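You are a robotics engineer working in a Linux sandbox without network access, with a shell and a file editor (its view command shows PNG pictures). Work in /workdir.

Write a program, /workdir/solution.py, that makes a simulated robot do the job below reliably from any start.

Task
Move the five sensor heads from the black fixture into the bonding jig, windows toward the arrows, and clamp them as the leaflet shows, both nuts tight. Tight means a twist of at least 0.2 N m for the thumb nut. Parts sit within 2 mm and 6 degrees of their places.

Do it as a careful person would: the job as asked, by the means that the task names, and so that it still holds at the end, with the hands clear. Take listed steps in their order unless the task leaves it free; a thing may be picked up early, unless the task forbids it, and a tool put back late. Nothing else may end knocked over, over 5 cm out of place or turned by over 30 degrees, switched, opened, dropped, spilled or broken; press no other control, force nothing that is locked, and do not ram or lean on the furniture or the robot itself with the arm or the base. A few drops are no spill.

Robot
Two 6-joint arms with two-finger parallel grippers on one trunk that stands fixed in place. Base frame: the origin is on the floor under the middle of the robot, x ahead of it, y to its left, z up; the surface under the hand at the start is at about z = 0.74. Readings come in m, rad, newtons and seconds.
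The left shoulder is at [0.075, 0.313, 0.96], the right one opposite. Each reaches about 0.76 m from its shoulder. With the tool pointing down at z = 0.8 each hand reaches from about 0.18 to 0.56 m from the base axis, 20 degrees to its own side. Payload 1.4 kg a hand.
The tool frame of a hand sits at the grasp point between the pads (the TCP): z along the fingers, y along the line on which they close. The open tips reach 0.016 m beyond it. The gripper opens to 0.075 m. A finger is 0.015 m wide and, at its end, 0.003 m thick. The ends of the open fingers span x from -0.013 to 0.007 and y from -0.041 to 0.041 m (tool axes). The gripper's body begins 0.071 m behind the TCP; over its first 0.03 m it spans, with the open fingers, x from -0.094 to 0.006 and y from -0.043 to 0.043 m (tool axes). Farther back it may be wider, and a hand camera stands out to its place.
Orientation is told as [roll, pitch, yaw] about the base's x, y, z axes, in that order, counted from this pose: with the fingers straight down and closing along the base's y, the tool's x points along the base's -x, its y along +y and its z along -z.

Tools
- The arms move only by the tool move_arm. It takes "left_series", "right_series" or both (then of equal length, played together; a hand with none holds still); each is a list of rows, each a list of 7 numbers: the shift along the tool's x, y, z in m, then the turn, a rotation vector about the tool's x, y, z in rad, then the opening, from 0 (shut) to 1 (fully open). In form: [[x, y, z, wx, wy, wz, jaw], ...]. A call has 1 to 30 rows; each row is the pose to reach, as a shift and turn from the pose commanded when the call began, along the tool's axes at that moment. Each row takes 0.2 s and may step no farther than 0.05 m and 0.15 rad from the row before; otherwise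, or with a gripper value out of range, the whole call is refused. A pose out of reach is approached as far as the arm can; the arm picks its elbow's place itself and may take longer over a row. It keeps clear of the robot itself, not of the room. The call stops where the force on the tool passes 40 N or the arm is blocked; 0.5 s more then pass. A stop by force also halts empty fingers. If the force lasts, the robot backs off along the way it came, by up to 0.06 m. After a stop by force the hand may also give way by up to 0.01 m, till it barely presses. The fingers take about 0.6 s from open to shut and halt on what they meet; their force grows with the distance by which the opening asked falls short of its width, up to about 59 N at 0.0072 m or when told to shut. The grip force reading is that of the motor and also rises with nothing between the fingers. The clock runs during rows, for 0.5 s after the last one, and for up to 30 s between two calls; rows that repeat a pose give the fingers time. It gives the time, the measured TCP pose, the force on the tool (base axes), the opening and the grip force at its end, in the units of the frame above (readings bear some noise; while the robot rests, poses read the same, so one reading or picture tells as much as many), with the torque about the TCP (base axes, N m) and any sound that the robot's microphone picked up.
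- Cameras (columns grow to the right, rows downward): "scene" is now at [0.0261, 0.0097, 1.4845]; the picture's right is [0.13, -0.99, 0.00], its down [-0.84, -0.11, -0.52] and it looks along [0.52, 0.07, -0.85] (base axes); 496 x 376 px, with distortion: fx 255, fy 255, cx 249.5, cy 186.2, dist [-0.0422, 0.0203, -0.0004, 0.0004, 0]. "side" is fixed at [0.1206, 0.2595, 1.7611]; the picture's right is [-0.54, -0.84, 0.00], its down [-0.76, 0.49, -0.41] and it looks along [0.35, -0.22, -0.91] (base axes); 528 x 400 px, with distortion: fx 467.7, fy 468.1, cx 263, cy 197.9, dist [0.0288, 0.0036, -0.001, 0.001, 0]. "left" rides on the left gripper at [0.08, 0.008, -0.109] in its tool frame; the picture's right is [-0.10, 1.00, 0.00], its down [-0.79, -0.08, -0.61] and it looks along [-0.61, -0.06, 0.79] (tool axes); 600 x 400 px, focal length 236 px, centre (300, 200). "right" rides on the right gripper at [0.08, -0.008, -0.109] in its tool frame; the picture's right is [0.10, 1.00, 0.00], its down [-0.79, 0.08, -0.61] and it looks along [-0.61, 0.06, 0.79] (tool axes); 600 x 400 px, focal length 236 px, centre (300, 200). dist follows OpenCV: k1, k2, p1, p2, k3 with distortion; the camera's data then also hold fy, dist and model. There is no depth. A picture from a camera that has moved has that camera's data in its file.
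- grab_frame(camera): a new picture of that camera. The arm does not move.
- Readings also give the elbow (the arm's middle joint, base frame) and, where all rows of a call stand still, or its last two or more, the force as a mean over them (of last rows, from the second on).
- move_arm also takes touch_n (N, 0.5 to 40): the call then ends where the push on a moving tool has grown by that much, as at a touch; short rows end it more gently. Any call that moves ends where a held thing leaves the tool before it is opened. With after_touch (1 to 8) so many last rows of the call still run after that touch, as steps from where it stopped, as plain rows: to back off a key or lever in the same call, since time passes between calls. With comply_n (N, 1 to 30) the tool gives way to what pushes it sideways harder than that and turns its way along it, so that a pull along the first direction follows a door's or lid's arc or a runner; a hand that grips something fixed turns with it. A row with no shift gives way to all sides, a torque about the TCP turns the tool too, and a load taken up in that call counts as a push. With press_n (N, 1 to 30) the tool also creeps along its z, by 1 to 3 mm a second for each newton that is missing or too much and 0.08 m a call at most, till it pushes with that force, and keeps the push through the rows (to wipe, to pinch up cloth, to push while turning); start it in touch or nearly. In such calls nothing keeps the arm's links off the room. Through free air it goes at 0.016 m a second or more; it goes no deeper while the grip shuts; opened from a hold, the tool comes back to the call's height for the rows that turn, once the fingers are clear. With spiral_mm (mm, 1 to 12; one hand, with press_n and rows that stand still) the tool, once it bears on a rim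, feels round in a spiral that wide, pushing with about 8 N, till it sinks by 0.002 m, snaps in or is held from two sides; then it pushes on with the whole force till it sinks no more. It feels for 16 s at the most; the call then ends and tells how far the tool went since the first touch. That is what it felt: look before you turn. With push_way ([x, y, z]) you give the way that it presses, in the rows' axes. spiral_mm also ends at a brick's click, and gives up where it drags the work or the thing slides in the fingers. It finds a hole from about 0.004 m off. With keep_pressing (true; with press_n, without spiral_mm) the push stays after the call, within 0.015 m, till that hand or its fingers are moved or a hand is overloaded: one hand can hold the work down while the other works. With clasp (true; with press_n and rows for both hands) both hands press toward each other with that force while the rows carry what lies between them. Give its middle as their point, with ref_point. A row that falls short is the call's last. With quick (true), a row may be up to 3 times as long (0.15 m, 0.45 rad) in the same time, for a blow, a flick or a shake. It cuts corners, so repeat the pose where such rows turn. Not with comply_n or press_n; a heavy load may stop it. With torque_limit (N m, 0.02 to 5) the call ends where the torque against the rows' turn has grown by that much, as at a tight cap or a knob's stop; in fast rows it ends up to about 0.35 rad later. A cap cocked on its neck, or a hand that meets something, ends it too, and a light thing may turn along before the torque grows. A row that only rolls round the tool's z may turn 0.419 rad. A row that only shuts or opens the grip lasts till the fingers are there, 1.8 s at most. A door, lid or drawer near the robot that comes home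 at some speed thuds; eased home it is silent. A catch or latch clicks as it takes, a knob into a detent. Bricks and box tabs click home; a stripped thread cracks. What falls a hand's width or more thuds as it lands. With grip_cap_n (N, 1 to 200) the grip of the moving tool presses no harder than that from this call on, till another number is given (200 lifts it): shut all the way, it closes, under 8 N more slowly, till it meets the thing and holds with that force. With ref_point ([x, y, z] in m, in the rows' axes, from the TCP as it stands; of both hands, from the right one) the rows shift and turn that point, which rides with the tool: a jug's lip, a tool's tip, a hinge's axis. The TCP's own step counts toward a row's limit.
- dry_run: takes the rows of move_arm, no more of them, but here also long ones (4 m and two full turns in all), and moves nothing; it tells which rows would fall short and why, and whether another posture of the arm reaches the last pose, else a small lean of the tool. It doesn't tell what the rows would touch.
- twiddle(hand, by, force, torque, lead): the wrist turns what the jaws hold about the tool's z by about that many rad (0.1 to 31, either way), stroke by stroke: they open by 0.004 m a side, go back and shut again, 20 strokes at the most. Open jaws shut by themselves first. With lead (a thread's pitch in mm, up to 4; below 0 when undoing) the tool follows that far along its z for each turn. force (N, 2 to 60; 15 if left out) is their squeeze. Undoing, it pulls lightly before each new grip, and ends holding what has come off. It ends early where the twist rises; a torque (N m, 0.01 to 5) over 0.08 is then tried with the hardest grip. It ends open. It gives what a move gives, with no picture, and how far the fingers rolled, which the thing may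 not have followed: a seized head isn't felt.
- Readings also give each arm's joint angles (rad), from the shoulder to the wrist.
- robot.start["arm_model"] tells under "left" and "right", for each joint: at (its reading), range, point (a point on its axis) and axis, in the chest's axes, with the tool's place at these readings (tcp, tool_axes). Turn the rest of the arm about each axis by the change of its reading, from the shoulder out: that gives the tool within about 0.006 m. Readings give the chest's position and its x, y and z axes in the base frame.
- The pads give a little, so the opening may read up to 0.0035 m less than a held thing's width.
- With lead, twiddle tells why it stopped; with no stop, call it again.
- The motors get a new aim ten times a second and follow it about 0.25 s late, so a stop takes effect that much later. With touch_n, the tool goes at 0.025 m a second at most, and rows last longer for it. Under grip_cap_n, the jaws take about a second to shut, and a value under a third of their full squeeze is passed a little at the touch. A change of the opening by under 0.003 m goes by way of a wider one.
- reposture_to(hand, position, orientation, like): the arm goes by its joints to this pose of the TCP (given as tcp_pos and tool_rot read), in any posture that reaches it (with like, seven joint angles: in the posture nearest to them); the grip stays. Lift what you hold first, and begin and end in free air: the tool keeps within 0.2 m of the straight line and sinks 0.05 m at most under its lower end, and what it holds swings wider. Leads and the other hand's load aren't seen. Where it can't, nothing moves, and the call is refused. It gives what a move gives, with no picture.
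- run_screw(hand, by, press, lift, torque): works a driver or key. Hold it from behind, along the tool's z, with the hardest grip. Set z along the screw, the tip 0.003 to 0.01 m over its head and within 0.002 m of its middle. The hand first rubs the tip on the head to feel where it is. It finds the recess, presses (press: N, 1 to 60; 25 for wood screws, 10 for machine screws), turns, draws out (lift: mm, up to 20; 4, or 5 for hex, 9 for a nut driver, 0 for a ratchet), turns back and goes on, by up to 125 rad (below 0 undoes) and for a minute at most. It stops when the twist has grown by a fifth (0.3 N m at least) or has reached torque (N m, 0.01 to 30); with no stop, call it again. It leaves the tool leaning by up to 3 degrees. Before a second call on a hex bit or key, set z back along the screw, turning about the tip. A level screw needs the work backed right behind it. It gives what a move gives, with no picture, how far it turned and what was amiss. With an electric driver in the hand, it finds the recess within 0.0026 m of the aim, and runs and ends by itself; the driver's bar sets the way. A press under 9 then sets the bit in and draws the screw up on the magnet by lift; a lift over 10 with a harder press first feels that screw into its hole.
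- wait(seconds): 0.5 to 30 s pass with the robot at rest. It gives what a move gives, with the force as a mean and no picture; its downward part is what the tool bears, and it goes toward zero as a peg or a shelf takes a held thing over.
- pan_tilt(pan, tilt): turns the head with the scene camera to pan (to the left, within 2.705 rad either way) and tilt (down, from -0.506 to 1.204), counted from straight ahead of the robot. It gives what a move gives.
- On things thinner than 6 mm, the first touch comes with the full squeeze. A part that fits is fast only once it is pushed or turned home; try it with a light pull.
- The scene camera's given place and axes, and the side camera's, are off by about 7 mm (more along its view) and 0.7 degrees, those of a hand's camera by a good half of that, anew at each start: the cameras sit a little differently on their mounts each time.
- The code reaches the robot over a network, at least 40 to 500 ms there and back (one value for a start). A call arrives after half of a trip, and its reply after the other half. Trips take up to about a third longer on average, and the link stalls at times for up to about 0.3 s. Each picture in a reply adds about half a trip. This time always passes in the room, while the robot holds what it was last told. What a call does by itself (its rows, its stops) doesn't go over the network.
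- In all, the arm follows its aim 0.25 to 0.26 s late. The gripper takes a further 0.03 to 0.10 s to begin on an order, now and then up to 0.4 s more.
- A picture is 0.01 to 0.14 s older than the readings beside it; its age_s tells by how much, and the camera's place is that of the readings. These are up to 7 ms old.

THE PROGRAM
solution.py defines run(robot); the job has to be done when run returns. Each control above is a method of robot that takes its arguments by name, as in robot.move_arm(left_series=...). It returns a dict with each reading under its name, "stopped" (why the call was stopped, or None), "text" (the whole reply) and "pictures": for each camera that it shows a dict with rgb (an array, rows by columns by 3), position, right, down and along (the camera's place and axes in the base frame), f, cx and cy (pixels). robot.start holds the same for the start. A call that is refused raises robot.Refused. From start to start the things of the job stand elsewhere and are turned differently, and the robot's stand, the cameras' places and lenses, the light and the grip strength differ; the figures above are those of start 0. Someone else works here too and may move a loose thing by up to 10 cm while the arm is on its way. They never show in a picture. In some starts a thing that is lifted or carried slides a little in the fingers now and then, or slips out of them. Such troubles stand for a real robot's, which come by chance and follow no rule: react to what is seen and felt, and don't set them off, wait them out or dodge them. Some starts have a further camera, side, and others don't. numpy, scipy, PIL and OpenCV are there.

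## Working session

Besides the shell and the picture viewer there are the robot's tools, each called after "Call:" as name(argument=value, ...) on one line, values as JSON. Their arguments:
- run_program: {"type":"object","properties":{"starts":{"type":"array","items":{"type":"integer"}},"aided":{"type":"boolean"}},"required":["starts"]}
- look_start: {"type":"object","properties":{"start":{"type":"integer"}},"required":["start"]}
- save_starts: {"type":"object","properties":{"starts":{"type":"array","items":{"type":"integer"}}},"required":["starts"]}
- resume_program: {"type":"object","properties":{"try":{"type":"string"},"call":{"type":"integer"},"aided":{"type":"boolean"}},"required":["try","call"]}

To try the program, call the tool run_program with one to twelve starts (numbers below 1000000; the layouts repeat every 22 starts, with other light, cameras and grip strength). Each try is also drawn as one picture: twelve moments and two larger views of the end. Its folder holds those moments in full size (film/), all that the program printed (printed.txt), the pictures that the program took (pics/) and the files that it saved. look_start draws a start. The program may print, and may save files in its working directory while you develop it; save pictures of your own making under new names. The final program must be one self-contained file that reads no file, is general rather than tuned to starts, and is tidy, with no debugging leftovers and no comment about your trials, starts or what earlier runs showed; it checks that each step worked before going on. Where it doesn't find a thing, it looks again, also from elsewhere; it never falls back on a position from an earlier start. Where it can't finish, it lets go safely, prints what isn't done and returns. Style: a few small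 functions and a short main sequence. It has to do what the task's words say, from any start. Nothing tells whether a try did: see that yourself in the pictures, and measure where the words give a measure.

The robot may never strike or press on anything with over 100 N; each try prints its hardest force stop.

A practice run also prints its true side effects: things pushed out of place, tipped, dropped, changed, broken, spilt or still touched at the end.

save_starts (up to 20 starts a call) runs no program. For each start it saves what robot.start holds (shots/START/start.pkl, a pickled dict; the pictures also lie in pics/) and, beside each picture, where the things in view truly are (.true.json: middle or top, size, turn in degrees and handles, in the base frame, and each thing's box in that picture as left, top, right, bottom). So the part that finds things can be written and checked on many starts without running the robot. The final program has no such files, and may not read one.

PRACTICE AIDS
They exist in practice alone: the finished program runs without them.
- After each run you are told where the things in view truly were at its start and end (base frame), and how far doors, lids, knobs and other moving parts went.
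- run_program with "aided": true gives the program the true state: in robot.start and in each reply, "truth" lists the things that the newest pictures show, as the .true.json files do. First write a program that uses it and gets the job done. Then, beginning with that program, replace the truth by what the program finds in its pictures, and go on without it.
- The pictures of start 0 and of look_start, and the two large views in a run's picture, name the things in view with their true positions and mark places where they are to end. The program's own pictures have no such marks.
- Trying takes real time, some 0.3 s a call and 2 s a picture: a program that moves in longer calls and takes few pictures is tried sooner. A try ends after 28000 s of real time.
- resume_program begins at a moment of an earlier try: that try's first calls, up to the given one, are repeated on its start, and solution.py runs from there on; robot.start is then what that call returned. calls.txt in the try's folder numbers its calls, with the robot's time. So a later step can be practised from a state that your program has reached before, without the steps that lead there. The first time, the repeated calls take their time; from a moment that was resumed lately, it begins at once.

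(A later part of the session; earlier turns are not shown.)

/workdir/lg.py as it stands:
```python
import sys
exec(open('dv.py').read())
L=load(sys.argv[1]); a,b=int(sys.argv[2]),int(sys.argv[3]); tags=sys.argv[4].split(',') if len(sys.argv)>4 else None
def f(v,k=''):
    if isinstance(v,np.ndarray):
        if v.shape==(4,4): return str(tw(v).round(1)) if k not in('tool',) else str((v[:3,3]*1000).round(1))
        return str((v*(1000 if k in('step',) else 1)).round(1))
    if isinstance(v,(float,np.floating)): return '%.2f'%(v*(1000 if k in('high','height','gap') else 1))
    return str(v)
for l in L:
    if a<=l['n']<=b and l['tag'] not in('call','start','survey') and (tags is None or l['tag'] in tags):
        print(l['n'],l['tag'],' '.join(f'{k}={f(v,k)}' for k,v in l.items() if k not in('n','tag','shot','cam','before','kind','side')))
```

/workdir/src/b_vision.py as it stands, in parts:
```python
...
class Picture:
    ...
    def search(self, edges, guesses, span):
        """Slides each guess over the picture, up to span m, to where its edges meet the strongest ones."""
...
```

Call:
run_program(starts=[0,5,7,15], aided=true)

```text
start 0: the program ran to its end; ended at 747 s after 410 calls; force stops 0; side effects: none; picture: runs/017_start0/film.png
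truly, at the start (base frame, m): sensor head middle [0.52, 0.363, 0.779], turned -90.0 degrees; pressure pad middle [0.369, -0.23, 0.745], turned -71.0 degrees; sensor head middle [0.52, 0.324, 0.779], turned -90.0 degrees; pressure pad middle [0.394, -0.082, 0.745], turned 91.0 degrees; sensor head middle [0.52, 0.285, 0.779], turned -90.0 degrees; pressure pad middle [0.405, 0.021, 0.745], turned -106.0 degrees; sensor head middle [0.52, 0.246, 0.779], turned -90.0 degrees; pressure pad middle [0.658, -0.19, 0.745], turned 4.0 degrees; sensor head middle [0.52, 0.207, 0.779], turned -90.0 degrees; pressure pad middle [0.402, -0.14, 0.745], turned -145.0 degrees; clamp bar middle [0.625, 0.264, 0.745], turned 75.0 degrees; thumb nut middle [0.638, 0.033, 0.747], turned 29.0 degrees; thumb nut middle [0.406, -0.027, 0.747], turned -137.0 degrees; kitting tray middle [0.505, -0.305, 0.744], turned -90.0 degrees
truly, at the end (base frame, m): sensor head middle [0.5, 0.072, 0.761], turned 0.0 degrees; pressure pad middle [0.512, 0.017, 0.765], turned 5.0 degrees; sensor head middle [0.5, 0.036, 0.761], turned 0.0 degrees; pressure pad middle [0.5, -0.072, 0.767], turned 0.0 degrees; sensor head middle [0.5, 0.0, 0.761], turned 0.0 degrees; pressure pad middle [0.5, -0.036, 0.767], turned -180.0 degrees; sensor head middle [0.5, -0.036, 0.761], turned 0.0 degrees; pressure pad middle [0.502, 0.005, 0.779], turned -1.0 degrees; sensor head middle [0.5, -0.072, 0.761], turned 0.0 degrees; pressure pad middle [0.5, 0.001, 0.767], turned -180.0 degrees; clamp bar middle [0.625, 0.264, 0.745], turned 75.0 degrees; thumb nut middle [0.638, 0.033, 0.747], turned 29.0 degrees; thumb nut middle [0.406, -0.027, 0.747], turned -137.0 degrees
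TROUBLE 317 the pressure pad does not go into its seat
TROUBLE 351 the pressure pad is not to be seen between the fingers
TROUBLE 369 the pressure pad is not where it was
TROUBLE 405 the pressure pad is not to be seen between the fingers
Traceback (most recent call last):
  File "solution.py", line 1099, in run
    try: _run(Spy(robot))
         ~~~~^^^^^^^^^^^^
  File "solution.py", line 1074, in run
    load(bench, PAD, flat(0, y * MM, 10.6 * MM))
    ~~~~^^^^^^^^^^^^^^^^^^^^^^^^^^^^^^^^^^^^^^^^
  File "solution.py", line 1046, in load
    thing = min(things, key=lambda thing: norm(thing.pose[:2, 3] - seat[:2, 3] - (-.1, 0)))
ValueError: min() iterable argument is empty

start 5: the program ran to its end; ended at 354 s after 227 calls; force stops 0; side effects: none; picture: runs/017_start5/film.png
truly, at the start (base frame, m): sensor head middle [0.52, 0.413, 0.779], turned -90.0 degrees; pressure pad middle [0.59, -0.431, 0.745], turned 108.0 degrees; sensor head middle [0.52, 0.374, 0.779], turned -90.0 degrees; pressure pad middle [0.404, 0.148, 0.745], turned 165.0 degrees; sensor head middle [0.52, 0.335, 0.779], turned -90.0 degrees; pressure pad middle [0.276, -0.274, 0.745], turned -132.0 degrees; sensor head middle [0.52, 0.296, 0.779], turned -90.0 degrees; pressure pad middle [0.385, -0.034, 0.745], turned -1.0 degrees; sensor head middle [0.52, 0.257, 0.779], turned -90.0 degrees; pressure pad middle [0.357, -0.348, 0.745], turned 132.0 degrees; clamp bar middle [0.623, 0.184, 0.745], turned -64.0 degrees; thumb nut middle [0.636, -0.109, 0.747], turned 93.0 degrees; thumb nut middle [0.564, -0.213, 0.751], turned -51.0 degrees; kitting tray middle [0.505, -0.255, 0.744], turned -90.0 degrees
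truly, at the end (base frame, m): sensor head middle [0.504, 0.088, 0.772], turned -14.0 degrees; pressure pad middle [0.59, -0.431, 0.745], turned 108.0 degrees; sensor head middle [0.499, 0.086, 0.762], turned 0.0 degrees; pressure pad middle [0.404, 0.148, 0.745], turned 165.0 degrees; sensor head middle [0.5, 0.05, 0.761], turned 0.0 degrees; pressure pad middle [0.276, -0.274, 0.745], turned -132.0 degrees; sensor head middle [0.5, 0.014, 0.761], turned 0.0 degrees; pressure pad middle [0.385, -0.034, 0.745], turned -1.0 degrees; sensor head middle [0.5, -0.022, 0.761], turned 0.0 degrees; pressure pad middle [0.357, -0.348, 0.745], turned 132.0 degrees; clamp bar middle [0.623, 0.184, 0.745], turned -64.0 degrees; thumb nut middle [0.636, -0.109, 0.747], turned 93.0 degrees; thumb nut middle [0.564, -0.213, 0.751], turned -51.0 degrees
TROUBLE 188 the sensor head does not go into its seat
TROUBLE 222 the sensor head is not to be seen between the fingers
Traceback (most recent call last):
  File "solution.py", line 1099, in run
    try: _run(Spy(robot))
         ~~~~^^^^^^^^^^^^
  File "solution.py", line 1072, in run
    load(bench, HEAD, flat(0, y * MM, 4 * MM))
    ~~~~^^^^^^^^^^^^^^^^^^^^^^^^^^^^^^^^^^^^^^
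  File "solution.py", line 1046, in load
    thing = min(things, key=lambda thing: norm(thing.pose[:2, 3] - seat[:2, 3] - (-.1, 0)))
ValueError: min() iterable argument is empty

start 7: the program ran to its end; ended at 840 s after 504 calls; force stops 0; side effects: none; picture: runs/017_start7/film.png
truly, at the start (base frame, m): sensor head middle [0.52, 0.313, 0.779], turned -90.0 degrees; pressure pad middle [0.434, -0.109, 0.745], turned 44.0 degrees; sensor head middle [0.52, 0.274, 0.779], turned -90.0 degrees; pressure pad middle [0.617, -0.183, 0.745], turned -133.0 degrees; sensor head middle [0.52, 0.235, 0.779], turned -90.0 degrees; pressure pad middle [0.382, -0.075, 0.745], turned 116.0 degrees; sensor head middle [0.52, 0.196, 0.779], turned -90.0 degrees; pressure pad middle [0.289, -0.415, 0.745], turned 41.0 degrees; sensor head middle [0.52, 0.157, 0.779], turned -90.0 degrees; pressure pad middle [0.599, -0.258, 0.745], turned 25.0 degrees; clamp bar middle [0.336, -0.134, 0.745], turned -89.0 degrees; thumb nut middle [0.645, -0.127, 0.747], turned -20.0 degrees; thumb nut middle [0.459, -0.303, 0.751], turned -61.0 degrees; kitting tray middle [0.505, -0.355, 0.744], turned -90.0 degrees
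truly, at the end (base frame, m): sensor head middle [0.5, 0.022, 0.761], turned 0.0 degrees; pressure pad middle [0.5, -0.122, 0.767], turned 0.0 degrees; sensor head middle [0.5, -0.014, 0.761], turned 0.0 degrees; pressure pad middle [0.5, -0.049, 0.767], turned -180.0 degrees; sensor head middle [0.5, -0.05, 0.761], turned 1.0 degrees; pressure pad middle [0.5, -0.086, 0.767], turned 0.0 degrees; sensor head middle [0.5, -0.086, 0.761], turned 0.0 degrees; pressure pad middle [0.5, 0.022, 0.767], turned 0.0 degrees; sensor head middle [0.5, -0.122, 0.761], turned 0.0 degrees; pressure pad middle [0.5, -0.014, 0.767], turned 0.0 degrees; clamp bar middle [0.336, -0.134, 0.745], turned -89.0 degrees; thumb nut middle [0.645, -0.127, 0.747], turned -20.0 degrees; thumb nut middle [0.459, -0.303, 0.751], turned -61.0 degrees; kitting tray middle [0.505, -0.355, 0.744], turned -90.0 degrees

start 15: the program ran to its end; ended at 363 s after 246 calls; force stops 0; side effects: none; picture: runs/017_start15/film.png
truly, at the start (base frame, m): sensor head middle [0.57, 0.413, 0.779], turned -90.0 degrees; pressure pad middle [0.44, -0.444, 0.745], turned 139.0 degrees; sensor head middle [0.57, 0.374, 0.779], turned -90.0 degrees; pressure pad middle [0.549, -0.364, 0.749], turned 7.0 degrees; sensor head middle [0.57, 0.335, 0.779], turned -90.0 degrees; pressure pad middle [0.416, -0.26, 0.745], turned 54.0 degrees; sensor head middle [0.57, 0.296, 0.779], turned -90.0 degrees; pressure pad middle [0.402, -0.117, 0.745], turned 119.0 degrees; sensor head middle [0.57, 0.257, 0.779], turned -90.0 degrees; pressure pad middle [0.413, -0.01, 0.745], turned -166.0 degrees; clamp bar middle [0.428, 0.233, 0.745], turned 55.0 degrees; thumb nut middle [0.658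, 0.014, 0.747], turned 16.0 degrees; thumb nut middle [0.707, -0.264, 0.747], turned 114.0 degrees; kitting tray middle [0.555, -0.255, 0.744], turned -90.0 degrees
truly, at the end (base frame, m): sensor head middle [0.55, 0.119, 0.764], turned -5.0 degrees; pressure pad middle [0.44, -0.444, 0.745], turned 139.0 degrees; sensor head middle [0.55, 0.086, 0.761], turned 0.0 degrees; pressure pad middle [0.549, -0.364, 0.749], turned 7.0 degrees; sensor head middle [0.55, 0.05, 0.761], turned 0.0 degrees; pressure pad middle [0.416, -0.26, 0.745], turned 54.0 degrees; sensor head middle [0.55, 0.014, 0.761], turned 0.0 degrees; pressure pad middle [0.402, -0.117, 0.745], turned 119.0 degrees; sensor head middle [0.55, -0.022, 0.761], turned 0.0 degrees; pressure pad middle [0.413, -0.01, 0.745], turned -166.0 degrees; clamp bar middle [0.428, 0.233, 0.745], turned 55.0 degrees; thumb nut middle [0.658, 0.014, 0.747], turned 16.0 degrees; thumb nut middle [0.707, -0.264, 0.747], turned 114.0 degrees
TROUBLE 241 the sensor head is not to be seen between the fingers
Traceback (most recent call last):
  File "solution.py", line 1099, in run
    try: _run(Spy(robot))
         ~~~~^^^^^^^^^^^^
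  File "solution.py", line 1072, in run
    load(bench, HEAD, flat(0, y * MM, 4 * MM))
    ~~~~^^^^^^^^^^^^^^^^^^^^^^^^^^^^^^^^^^^^^^
  File "solution.py", line 1046, in load
    thing = min(things, key=lambda thing: norm(thing.pose[:2, 3] - seat[:2, 3] - (-.1, 0)))
ValueError: min() iterable argument is empty
```

```bash
cd /workdir && for s in 0 5 7 15; do echo == $s; python3 lg.py 017_start$s 0 999 plan,depth,gauge,contact | python3 -c "
import sys,re
for l in sys.stdin:
    p=l.split()
    if p[1]=='plan': print(); print(p[0],re.search(r'what=\S+ (\S+)',l).group(1),re.search(r'arm=(\S)',l).group(1),re.search(r'grip=(.*?) to',l).group(1),'c'+re.search(r'cost=(\S+)',l).group(1),'t'+p[-1][2:],end=' ')
    else:
        m=[float(x) for x in re.search(r'miss=\[(.*)\]',l).group(1).split()]; print(p[1][0]+p[0]+':'+p[2][5:],'' if p[1]=='depth' else '(%.1f,%.1f)'%(m[0],m[1]),end=' ')
print()"; done
```

```text
== 0

38 head l y0 l35 r0 a0 c1.75 t0.12 d45:-0.26  g56:-0.25 (0.5,-0.8) c66:-0.24 (-0.6,0.2) 
74 head l y0 l25 r0 a0 c0.65 t0.06 d78:-0.01  g89:0.76 (-0.5,-0.2) c105:-0.78 (-0.1,-0.0) 
112 head l y0 l20 r0 a0 c0.37 t0.04 d116:2.87  d120:0.16  g128:-0.22 (-1.2,0.2) c134:0.68 (-0.4,0.1) 
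141 head l y0 l20 r0 a0 c0.40 t0.06 d149:0.21  g159:-0.23 (0.8,-0.1) c167:-0.19 (0.6,-0.3) 
174 head l y0 l20 r0 a0 c0.43 t0.05 d181:-1.39  g189:-1.11 (-2.1,0.0) c196:0.48 (-0.4,-0.1) 
204 pad r y0 l20 r0 a0 c0.17 t0.04 d211:-0.08  g222:-1.61 (-0.7,-0.0) c229:-0.63 (-1.2,-0.4) 
237 pad r y0 l20 r0 a0 c0.09 t0.02 d246:-0.83  g257:-0.97 (-0.3,0.1) c266:-0.74 (-1.3,-0.6) 
274 pad r y0 l20 r0 a0 c0.07 t0.03 d278:-0.96  g288:0.54 (0.4,0.5) c297:2.23 (0.3,0.2) c309:3.78 (0.1,0.1) c313:1.89 (-0.8,-0.4) c317:1.81 (-0.4,-0.1) 
325 pad r y0 l20 r0 a0 c0.36 t0.03 d336:-1.56  g349:5.52 (3.3,2.0) 
359 pad r y0 l20 r0 a0 c0.11 t0.03 
377 pad r y0 l30 r0 a0 c0.88 t0.02 d386:6.33  d393:-3.63  g403:6.97 (1.9,1.8) 
== 5

38 head l y0 l20 r0 a0 c0.34 t0.05 d42:1.49  g50:-0.10 (-0.9,-0.3) c59:-0.38 (-0.7,0.1) 
66 head l y0 l20 r0 a0 c0.37 t0.05 d71:-1.72  d78:0.45  g89:-0.32 (-2.0,-0.0) c95:-0.15 (-0.4,0.3) 
102 head l y0 l20 r0 a0 c0.40 t0.04 d110:0.89  g121:-0.80 (-0.0,-0.5) c131:-0.33 (-0.6,-0.1) 
138 head l y0 l20 r0 a0 c0.42 t0.06 d149:-3.12  d159:-0.31  g167:-0.21 (0.4,0.0) c176:1.68 (-0.1,0.1) c180:1.71 (0.0,0.1) c184:1.70 (0.0,0.0) c188:1.69 (0.1,-0.0) 
195 head l y0 l15 r0 a0 c0.55 t0.06 d206:-1.27  g217:7.96 (3.5,-2.9) 
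== 7

38 head l y0 l20 r0 a0 c0.29 t0.21 d45:0.73  
61 head r y0 l20 r0 a0 c0.09 t0.03 d68:-0.32  g77:-0.37 (0.2,0.1) c84:-0.33 (-0.6,-0.1) 
92 head l y0 l30 r0 a0 c1.73 t0.09 d99:-2.66  d106:0.03  g117:-0.38 (-1.2,0.7) c127:-0.33 (-0.2,0.6) 
135 head l y0 l25 r0 a0 c0.58 t0.04 d145:0.91  g158:-0.26 (0.3,0.0) c165:-0.50 (-0.3,0.1) 
173 head l y0 l20 r0 a0 c0.36 t0.03 d182:-1.02  g192:-0.50 (-0.0,-0.5) c204:-1.07 (0.4,-0.0) 
211 head l y0 l20 r0 a0 c0.38 t0.04 d228:0.32  g239:-0.91 (-0.5,0.4) c251:1.74 (-0.1,-0.2) c255:1.18 (0.5,-0.5) c262:1.23 (0.4,-0.4) c266:0.58 (0.9,-0.5) 
274 pad r y0 l20 r-8 a0 c2.25 t0.15 d281:0.48  g291:0.89 (0.7,0.4) c301:1.40 (-0.1,-0.4) c308:1.76 (-0.3,-0.2) c323:-1.33 (0.1,-0.5) 
331 pad r y0 l20 r0 a0 c0.30 t0.03 d338:-1.07  g349:-1.20 (-0.7,-0.9) c356:3.33 (0.2,0.1) c360:3.19 (0.5,0.2) c367:-0.66 (-1.4,-0.6) 
375 pad r y0 l25 r0 a0 c0.34 t0.02 d379:4.62  d383:1.10  g394:-0.74 (0.7,0.2) c406:-0.74 (-1.4,-0.7) 
414 pad r y0 l20 r0 a0 c0.07 t0.02 d424:0.39  g434:-2.07 (0.2,0.3) c447:3.41 (0.2,0.5) c453:-0.41 (-1.3,-0.5) 
460 pad r y0 l20 r0 a0 c0.24 t0.03 d468:9.98  d475:-0.30  g485:-2.88 (-0.6,0.2) c500:-1.10 (-1.2,-0.5) 
== 15

38 head l y0 l30 r0 a0 c1.04 t0.07 d45:2.57  d52:-1.13  g63:-1.06 (-0.6,-0.8) c73:-0.32 (-0.1,0.1) 
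80 head l y0 l25 r0 a0 c0.59 t0.04 d86:0.89  g97:-1.25 (-1.5,0.5) c108:3.44 (1.5,-1.1) c114:-0.32 (-0.4,0.1) 
121 head l y0 l20 r0 a0 c0.39 t0.05 d126:0.97  g137:-1.84 (-0.4,-0.8) c149:-0.64 (-0.2,0.4) 
156 head l y0 l15 r0 a0 c0.50 t0.04 d167:-4.27  d177:1.73  d184:-4.10  d188:-0.02  g196:-1.85 (0.7,0.6) c214:-0.38 (-0.4,0.0) 
221 head l y0 l10 r0 a0 c1.51 t0.08 d235:0.28  
```

```bash
cd /workdir && ls && wc -l src/*.py && cat mk.py harness.py && cat src/a_geom.py src/b_vision.py
```

```text
an.py
cal1.py
cal2.py
cal3.py
dv.py
harness.py
lg.py
lib0.py
lp.py
lq.py
mk.py
mont.py
p1.py
p2.py
p3.py
pics
probes_p4.py
probes_p5.py
probes_p6.py
probes_p7.py
probes_p8.py
probes_p9.py
probes_setup.py
runs
shots
solution.py
src
stack.py
start0
tmp
trk.py
vis0.py
   66 src/a_geom.py
  222 src/b_vision.py
  248 src/c_arm.py
   44 src/d_cal.py
  128 src/e_survey.py
  109 src/f_plan.py
   62 src/g_bench.py
  144 src/h_handle.py
   37 src/i_main.py
 1060 total
import sys,glob
body=''.join(open(f).read().rstrip('\n')+'\n\n\n' for f in sorted(glob.glob('/workdir/src/*.py'))).rstrip('\n')+'\n'
for f in sys.argv[1:]: body+='\n\n'+open(f).read()
open('/workdir/solution.py','w').write(body); compile(body,'s','exec'); print(len(body.splitlines()),'lines')
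# ======== development harness
import pickle, time as _time, traceback
np.set_printoptions(precision=2, suppress=True, linewidth=200)
LOG=[]
def note(tag,**k): LOG.append(dict(tag=tag,n=Spy.n,**k))
def tw(T): return twist(T)/spread(1,1)
class Spy:
    n=0
    def __init__(s,r): s.r=r; s.start=r.start; s.Refused=r.Refused; s.last=r.start; s.truth=r.start.get('truth'); LOG.append(dict(tag='start',n=0,r=r.start))
    def __getattr__(s,name):
        def f(**k):
            r=getattr(s.r,name)(**k); Spy.n+=1
            if 'time' in r: s.last=r
            if r.get('truth'): s.truth=r['truth']
            keep={a:b for a,b in r.items()}
            if r.get('pictures'): keep['pictures']={c:{**p,'rgb':cv2.imencode('.png',p['rgb'])[1]} for c,p in r['pictures'].items()}
            LOG.append(dict(tag='call',n=Spy.n,name=name,args=k,r=keep))
            return r
        return f
_run=run
def run(robot):
    try: _run(Spy(robot))
    except Exception: print(traceback.format_exc()[-900:])
    finally: pickle.dump(LOG,open('log.pkl','wb'))
"""Loads five sensor heads into the bonding jig and clamps them: heads, pads, bar, thumb nuts.

All places are told in the jig's frame: the origin is the middle of its plate's top, the arrows
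point along -x, z is up. Poses are 4 x 4 matrices; units are m, rad, N and s.
"""
import itertools

import cv2
import numpy as np
from numpy.linalg import inv, norm
from scipy.spatial import ConvexHull
from scipy.spatial.transform import Rotation

MM, DEG = 1e-3, np.pi / 180
EX, EY, EZ = np.eye(3)
TABLE = -12 * MM


class Trouble(Exception):
    """A step did not work."""


# ---------------------------------------------------------------- geometry

def pose(shift=(0, 0, 0), turn=(0, 0, 0)):
    T = np.eye(4)
    T[:3, :3], T[:3, 3] = cv2.Rodrigues(np.array(turn, float))[0], shift
    return T


def twist(T):
    """The shift and rotation vector of a pose."""
    return np.r_[T[:3, 3], Rotation.from_matrix(T[:3, :3]).as_rotvec()]


def apply(T, points):
    return np.asarray(points) @ T[:3, :3].T + T[:3, 3]


def carried(T):
    """Turns a small motion of a frame into that of a frame that rides on it at T."""
    R = T[:3, :3].T
    return np.block([[R, R @ np.cross(np.eye(3), T[:3, 3]).T], [0 * R, R]])


def flat(x, y, z, yaw=0.0):
    return pose((x, y, z), yaw * EZ)


def heading(T):
    return np.arctan2(T[1, 0], T[0, 0])


def wrapped(angle, period=2 * np.pi):
    return (angle + period / 2) % period - period / 2


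def downward(yaw, lean=0.0, roll=0.0):
    """A tool that points down, leant away from its camera and rolled sideways."""
    return pose(turn=yaw * EZ) @ pose(turn=roll * EX) @ pose(turn=(np.pi - lean) * EY)


def spread(shift, turn):
    """Six tolerances from mm and degrees, each given for all axes or for x, y, z."""
    return np.r_[np.ones(3) * shift * MM, np.ones(3) * turn * DEG]

def block(length, width, low, high):
    """The corners of an upright box about the z axis."""
    return np.array(list(itertools.product((-length / 2, length / 2), (-width / 2, width / 2), (low, high))))


def solid(points):
    """The bounding planes of the convex body around some points."""
    return np.unique(ConvexHull(points).equations.round(7), axis=0)


def outside(planes, points):
    return (points @ planes[:, :3].T + planes[:, 3]).max(-1)


def hidden(planes, eye, points, margin):
    """Which points a body, grown by margin, hides from the eye."""
    a = planes[:, :3] @ eye + planes[:, 3] - margin
    b = points @ planes[:, :3].T + planes[:, 3] - margin
    t = a / np.where(a == b, 1e-12, a - b)
    return np.where(a >= b, t, 0).max(1).clip(0) < np.where(a < b, t, 1).min(1).clip(None, 1)


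# ---------------------------------------------------------------- what the things look like

BLUER, GREENER, BRIGHTER, ANY = np.array([-1., 0, 1]), np.array([-.5, 1, -.5]), np.ones(3) / 3, np.zeros(3)
EDGE, OUTLINE, CREASE = (0, 1, 1), (0, 1, 0), (0, 0, 1)


def line(a, b, faces, tint, shown, step):
    """Samples along an edge (in mm): place, direction, the normals of its two faces, the change of
    colour on its way out, and whether it shows when none, one or both of the faces do."""
    a, b = np.array(a, float), np.array(b, float)
    n = max(1, int(norm(b - a) / step))
    return [np.r_[(a + (b - a) * (k + .5) / n) * MM, (b - a) / norm(b - a), *faces, tint, shown] for k in range(n)]


def prism(corners, top, bottom=None, tint=ANY, shown=EDGE, step=2.0):
    """The edges of an upright prism on a counter-clockwise polygon; without bottom, of its top alone."""
    ring = np.array(corners, float)
    sides = np.roll(ring, -1, 0) - ring
    normals = np.c_[sides[:, 1], -sides[:, 0], 0 * ring[:, 0]] / norm(sides, axis=1)[:, None]
    rows = []
    for a, b, n, before in zip(ring, ring + sides, normals, np.roll(normals, 1, 0)):
        rows += line([*a, top], [*b, top], (EZ, n), tint, shown, step)
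        if bottom is not None:
            rows += line([*a, bottom], [*b, bottom], (-EZ, n), tint, shown, step)
            rows += line([*a, bottom], [*a, top], (before, n), tint, OUTLINE, step)
    return rows


def oblong(length, width, x=0.0, y=0.0):
    return [(x + i * length / 2, y + j * width / 2) for i, j in ((-1, -1), (1, -1), (1, 1), (-1, 1))]


def circle(radius, x=0.0, y=0.0, n=24):
    a = np.arange(n) * 2 * np.pi / n
    return np.c_[x + radius * np.cos(a), y + radius * np.sin(a)]


POCKETS = np.arange(-2, 3) * 36.0
STUDS = np.array([-108.0, 108.0])


def jig_edges():
    rows = prism(oblong(95, 269), -.6, tint=BLUER, shown=OUTLINE, step=6)
    rows += prism(oblong(35.7, 183.6), 3.5, step=6) + prism(oblong(8, 110, -40.85), 0, step=7)
    for y in POCKETS:
        rows += prism([(-31.7, y), (-21.4, y - 5.7), (-21.4, y + 5.7)], 0, tint=-BLUER, step=3)
        for rim in oblong(27.2, 19.3, 0, y), oblong(23.2, 15.2, 0, y)[::-1]:
            rows += prism(rim, 5.85, tint=-BRIGHTER, shown=CREASE, step=6)
    for y in STUDS:
        rows += prism(circle(5.9, 0, y), 21.6, shown=CREASE) + prism(circle(2.07, 0, y, 8), 43, shown=OUTLINE)
        rows += [row for row in prism(circle(2.97, 0, y), 40, 26) if row[5] > .9]
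    for x, y in oblong(75.9, 250):
        rows += prism(circle(1.85, x, y, 8), 4, tint=BRIGHTER)
    return np.array(rows)


def shaped(corners, top, bottom, tint, step=1.5):
    """The edges of a prism whose outline shows a change of tint and whose creases show any change."""
    return prism(corners, top, bottom, tint, OUTLINE, step) + prism(corners, top, None, ANY, CREASE, step)


class Kind:
    """A sort of thing: its size in mm, its edges, the turns that leave it alike, how high it is gripped."""

    def __init__(self, name, size, edges, turns, entry, grip_height=3, squeeze=4.5):
        self.name, self.size, self.edges = name, np.array(size) * MM, np.array(edges)
        self.turns, self.grip_height = np.arange(turns) * 2 * np.pi / turns, grip_height * MM
        self.entry, self.squeeze, self.corners = entry * MM, squeeze * MM, block(*self.size[:2], 0, self.size[2])

    def alike(self, T):
        return [T @ pose(turn=turn * EZ) for turn in self.turns]


JIG_EDGES = jig_edges()
JIG_BLOCKS = [block(96, 270, -12, 0) * MM, block(36, 184, 0, 4) * MM,
              *((block(w, w, 0, top) + (0, y, 0)) * MM for y in STUDS for w, top in ((12, 22), (6, 43)))]
FIXTURE_EDGES = np.array(prism(oblong(70, 200), 22, -12, BRIGHTER, OUTLINE, 4))
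FIXTURE_BLOCKS = [block(70, 200, -12, 22) * MM, block(40, 230, -12, 0) * MM]
HEAD = Kind("sensor head", (21, 13, 10), prism(oblong(21.1, 13.05), 10, step=1.5) +
            prism(oblong(8.5, 7.9, -3.97), 10.4, tint=BRIGHTER, step=1.3), 1, 1.9, 4.5)
PAD = Kind("pressure pad", (26, 18, 11), shaped(oblong(25.94, 17.98), 10.8, .2, BLUER), 2, 3.4)
BAR = Kind("clamp bar", (240, 18, 11), shaped(oblong(240.1, 18), 10.73, .45, -GREENER, 3) +
           [row for x in STUDS for row in prism(circle(3.45, x, 0, 16), 10.73, tint=BRIGHTER)], 2, 21.4, 3, 9)
NUT = Kind("thumb nut", (24.6, 24.6, 14), shaped(circle(12.32, n=40), 13.8, 4.2, BLUER) +
           prism(circle(3.2, n=12), 13.8, tint=BRIGHTER), 24, 0, 4, 6)


# ---------------------------------------------------------------- pictures

class Picture:
    """A camera's picture, with the camera's pose and the bodies that stand in its view."""

    def __init__(self, data, camera, screens=()):
        self.rgb = data["rgb"].astype(np.float32)
        self.camera, self.screens = camera, list(screens)
        self.focal = np.array([data["f"], data.get("fy", data["f"])])
        self.centre = np.array([data["cx"], data["cy"]])
        self.lens = data.get("dist", np.zeros(5))

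    def project(self, points):
        """The pixels of points, and which of them lie in the picture."""
        c = apply(inv(self.camera), points)
        x, y = np.moveaxis(c[..., :2] / np.maximum(c[..., 2:], 1e-3), -1, 0).clip(-2, 2)
        k1, k2, p1, p2, k3 = self.lens
        r = x * x + y * y
        g = 1 + r * (k1 + r * (k2 + r * k3))
        px = np.stack([x * g + 2 * p1 * x * y + p2 * (r + 2 * x * x),
                       y * g + 2 * p2 * x * y + p1 * (r + 2 * y * y)], -1) * self.focal + self.centre
        return px, (px > 3).all(-1) & (px < np.array(self.rgb.shape[1::-1]) - 4).all(-1)

    def ground(self, px, height):
        """The point at some height that a pixel shows."""
        ray = self.camera[:3, :3] @ np.r_[(px - self.centre) / self.focal, 1]
        return self.camera[:3, 3] + ray * (height - self.camera[2, 3]) / min(ray[2], -1e-3)

    def colours(self, px):
        px = px.astype(np.float32)
        return cv2.remap(self.rgb, px[..., 0], px[..., 1], cv2.INTER_CUBIC).clip(0, 255)

    def showing(self, edges, T, margin):
        """The edge samples of a thing at T that the camera can see."""
        eye, points = self.camera[:3, 3], apply(T, edges[:, :3])
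        back = apply(inv(T), eye) - edges[:, :3]
        faces = ((back * edges[:, 6:9]).sum(1) > 0).astype(int) + ((back * edges[:, 9:12]).sum(1) > 0)
        keep = (edges[np.arange(len(edges)), 15 + faces] > 0) & self.project(points)[1]
        for planes in self.screens:
            keep &= ~hidden(planes, eye, points, margin)
        return edges[keep]

    def normals(self, edges, T):
        """The pixels of edge samples, and the way out across the edge at each."""
        px, ahead, out = (self.project(apply(T, edges[:, :3] + 1e-4 * d))[0]
                          for d in (0, edges[:, 3:6], edges[:, 6:9] + edges[:, 9:12]))
        normal = (ahead - px)[:, ::-1] * (1, -1) / (norm(ahead - px, axis=1)[:, None] + 1e-12)
        return px, normal * np.where((normal * (out - px)).sum(1) < 0, -1, 1)[:, None]

    def find_edges(self, edges, T, reach):
        """For each sample: its normal in the picture, the nearest fitting edge along it, and if there is one."""
        px, normal = self.normals(edges, T)
        along, s = normal[:, ::-1] * (1, -1), np.arange(-reach - 1, reach + 1.1, .5)
        grid = px[:, None] + s[:, None] * normal[:, None]
        profile = np.mean([self.colours(grid + k * along[:, None]) for k in (-1, 0, 1)], 0)
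        rise = norm(profile[:, 2:] - profile[:, :-2], axis=2)
        shade = np.log(profile + 12)
        tinted = ((shade[:, 2:] - shade[:, :-2]) * edges[:, None, 12:15]).sum(2) > .025
        tinted |= ~edges[:, 12:15].any(1)[:, None]
        a, b, c = rise[:, :-2], rise[:, 1:-1], rise[:, 2:]
        score = np.sqrt(b) * ((b >= a) & (b > c) & (b > 6) & tinted[:, 1:-1]) * np.exp(-(s[2:-2] / reach) ** 2)
        offset = s[2:-2] + .25 * (a - c) / np.minimum(a - 2 * b + c, -1e-6)
        found = px + offset[np.arange(len(px)), score.argmax(1)][:, None] * normal
        return normal, found, score.max(1) > 0

    def fit(self, edges, guess, doubt, reaches=(6, 3, 2, 1.5), about=np.eye(4), margin=MM):
        """The pose at which a thing's edges match the picture, and which samples do. The guess is
        good to within doubt, which is told for a frame that rides on the thing at about."""
        T, trust = guess, carried(about).T @ np.diag(doubt ** -2) @ carried(about)
        for reach in reaches:
            seen = self.showing(edges, T, margin)
            if len(seen) < 10:
                return guess, np.zeros(1, bool)
            normal, found, good = self.find_edges(seen, T, reach)
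            if reach > 4:
                good &= seen[:, 12:15].any(1) & (seen[:, 16] > 0)
            for _ in range(4):
                miss = ((self.project(apply(T, seen[:, :3]))[0] - found) * normal).sum(1)
                M = inv(self.camera) @ T
                c = apply(M, seen[:, :3])
                g = np.c_[normal, -(normal * c[:, :2]).sum(1) / c[:, 2]] @ M[:3, :3] * self.focal[0] / c[:, 2:]
                J, scale = np.c_[g, np.cross(seen[:, :3], g)], reach / 3
                w = good / (scale * (1 + (miss / scale) ** 2)) ** 2
                step = np.linalg.solve(J.T @ (J * w[:, None]) + trust, J.T @ (w * miss) + trust @ twist(inv(guess) @ T))
                T = T @ pose(-step[:3], -step[3:])
        return T, good & (np.abs(miss) < .7)

    def search(self, edges, guesses, span):
        """Slides each guess over the picture, up to span m, to where its edges meet the strongest ones."""
        shade = cv2.GaussianBlur(np.sqrt(self.rgb), (0, 0), .7)
        dx, dy = (cv2.Sobel(shade, cv2.CV_32F, *order) / 8 for order in ((1, 0), (0, 1)))
        r = 1 + int(span * self.focal[0] / norm(guesses[0][:3, 3] - self.camera[:3, 3]))
        maps, found = {}, []
        for T in guesses:
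            seen = self.showing(edges, T, 0)
            if len(seen) < 10:
                continue
            px, normal = self.normals(seen, T)
            score = np.zeros((2 * r + 1, 2 * r + 1), np.float32)
            for (u, v), k, tint in zip(px.round().astype(int), np.arctan2(*normal.T[::-1]) * 8 / np.pi, seen[:, 12:15]):
                key = (round(k) % 16, *tint)
                if key not in maps:
                    a = key[0] * np.pi / 8
                    across, along = dx * np.cos(a) + dy * np.sin(a), dy * np.cos(a) - dx * np.sin(a)
                    rise = norm(across, axis=2) * (across @ tint >= 0) - norm(along, axis=2)
                    maps[key] = np.pad(cv2.dilate(rise.clip(0, .5).astype(np.float32), None), r)
                score += maps[key][v:v + 2 * r + 1, u:u + 2 * r + 1]
            score = cv2.GaussianBlur(score, (0, 0), .8)
            shift = np.array(np.unravel_index(score.argmax(), score.shape))[::-1] - r
            middle = apply(T, seen[:, :3]).mean(0)
            moved = self.ground(self.project(middle)[0] + shift, middle[2]) - middle
            found.append((score.max() / len(seen), pose(moved) @ T))
        return [T for _, T in sorted(found, key=lambda item: -item[0])]
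```

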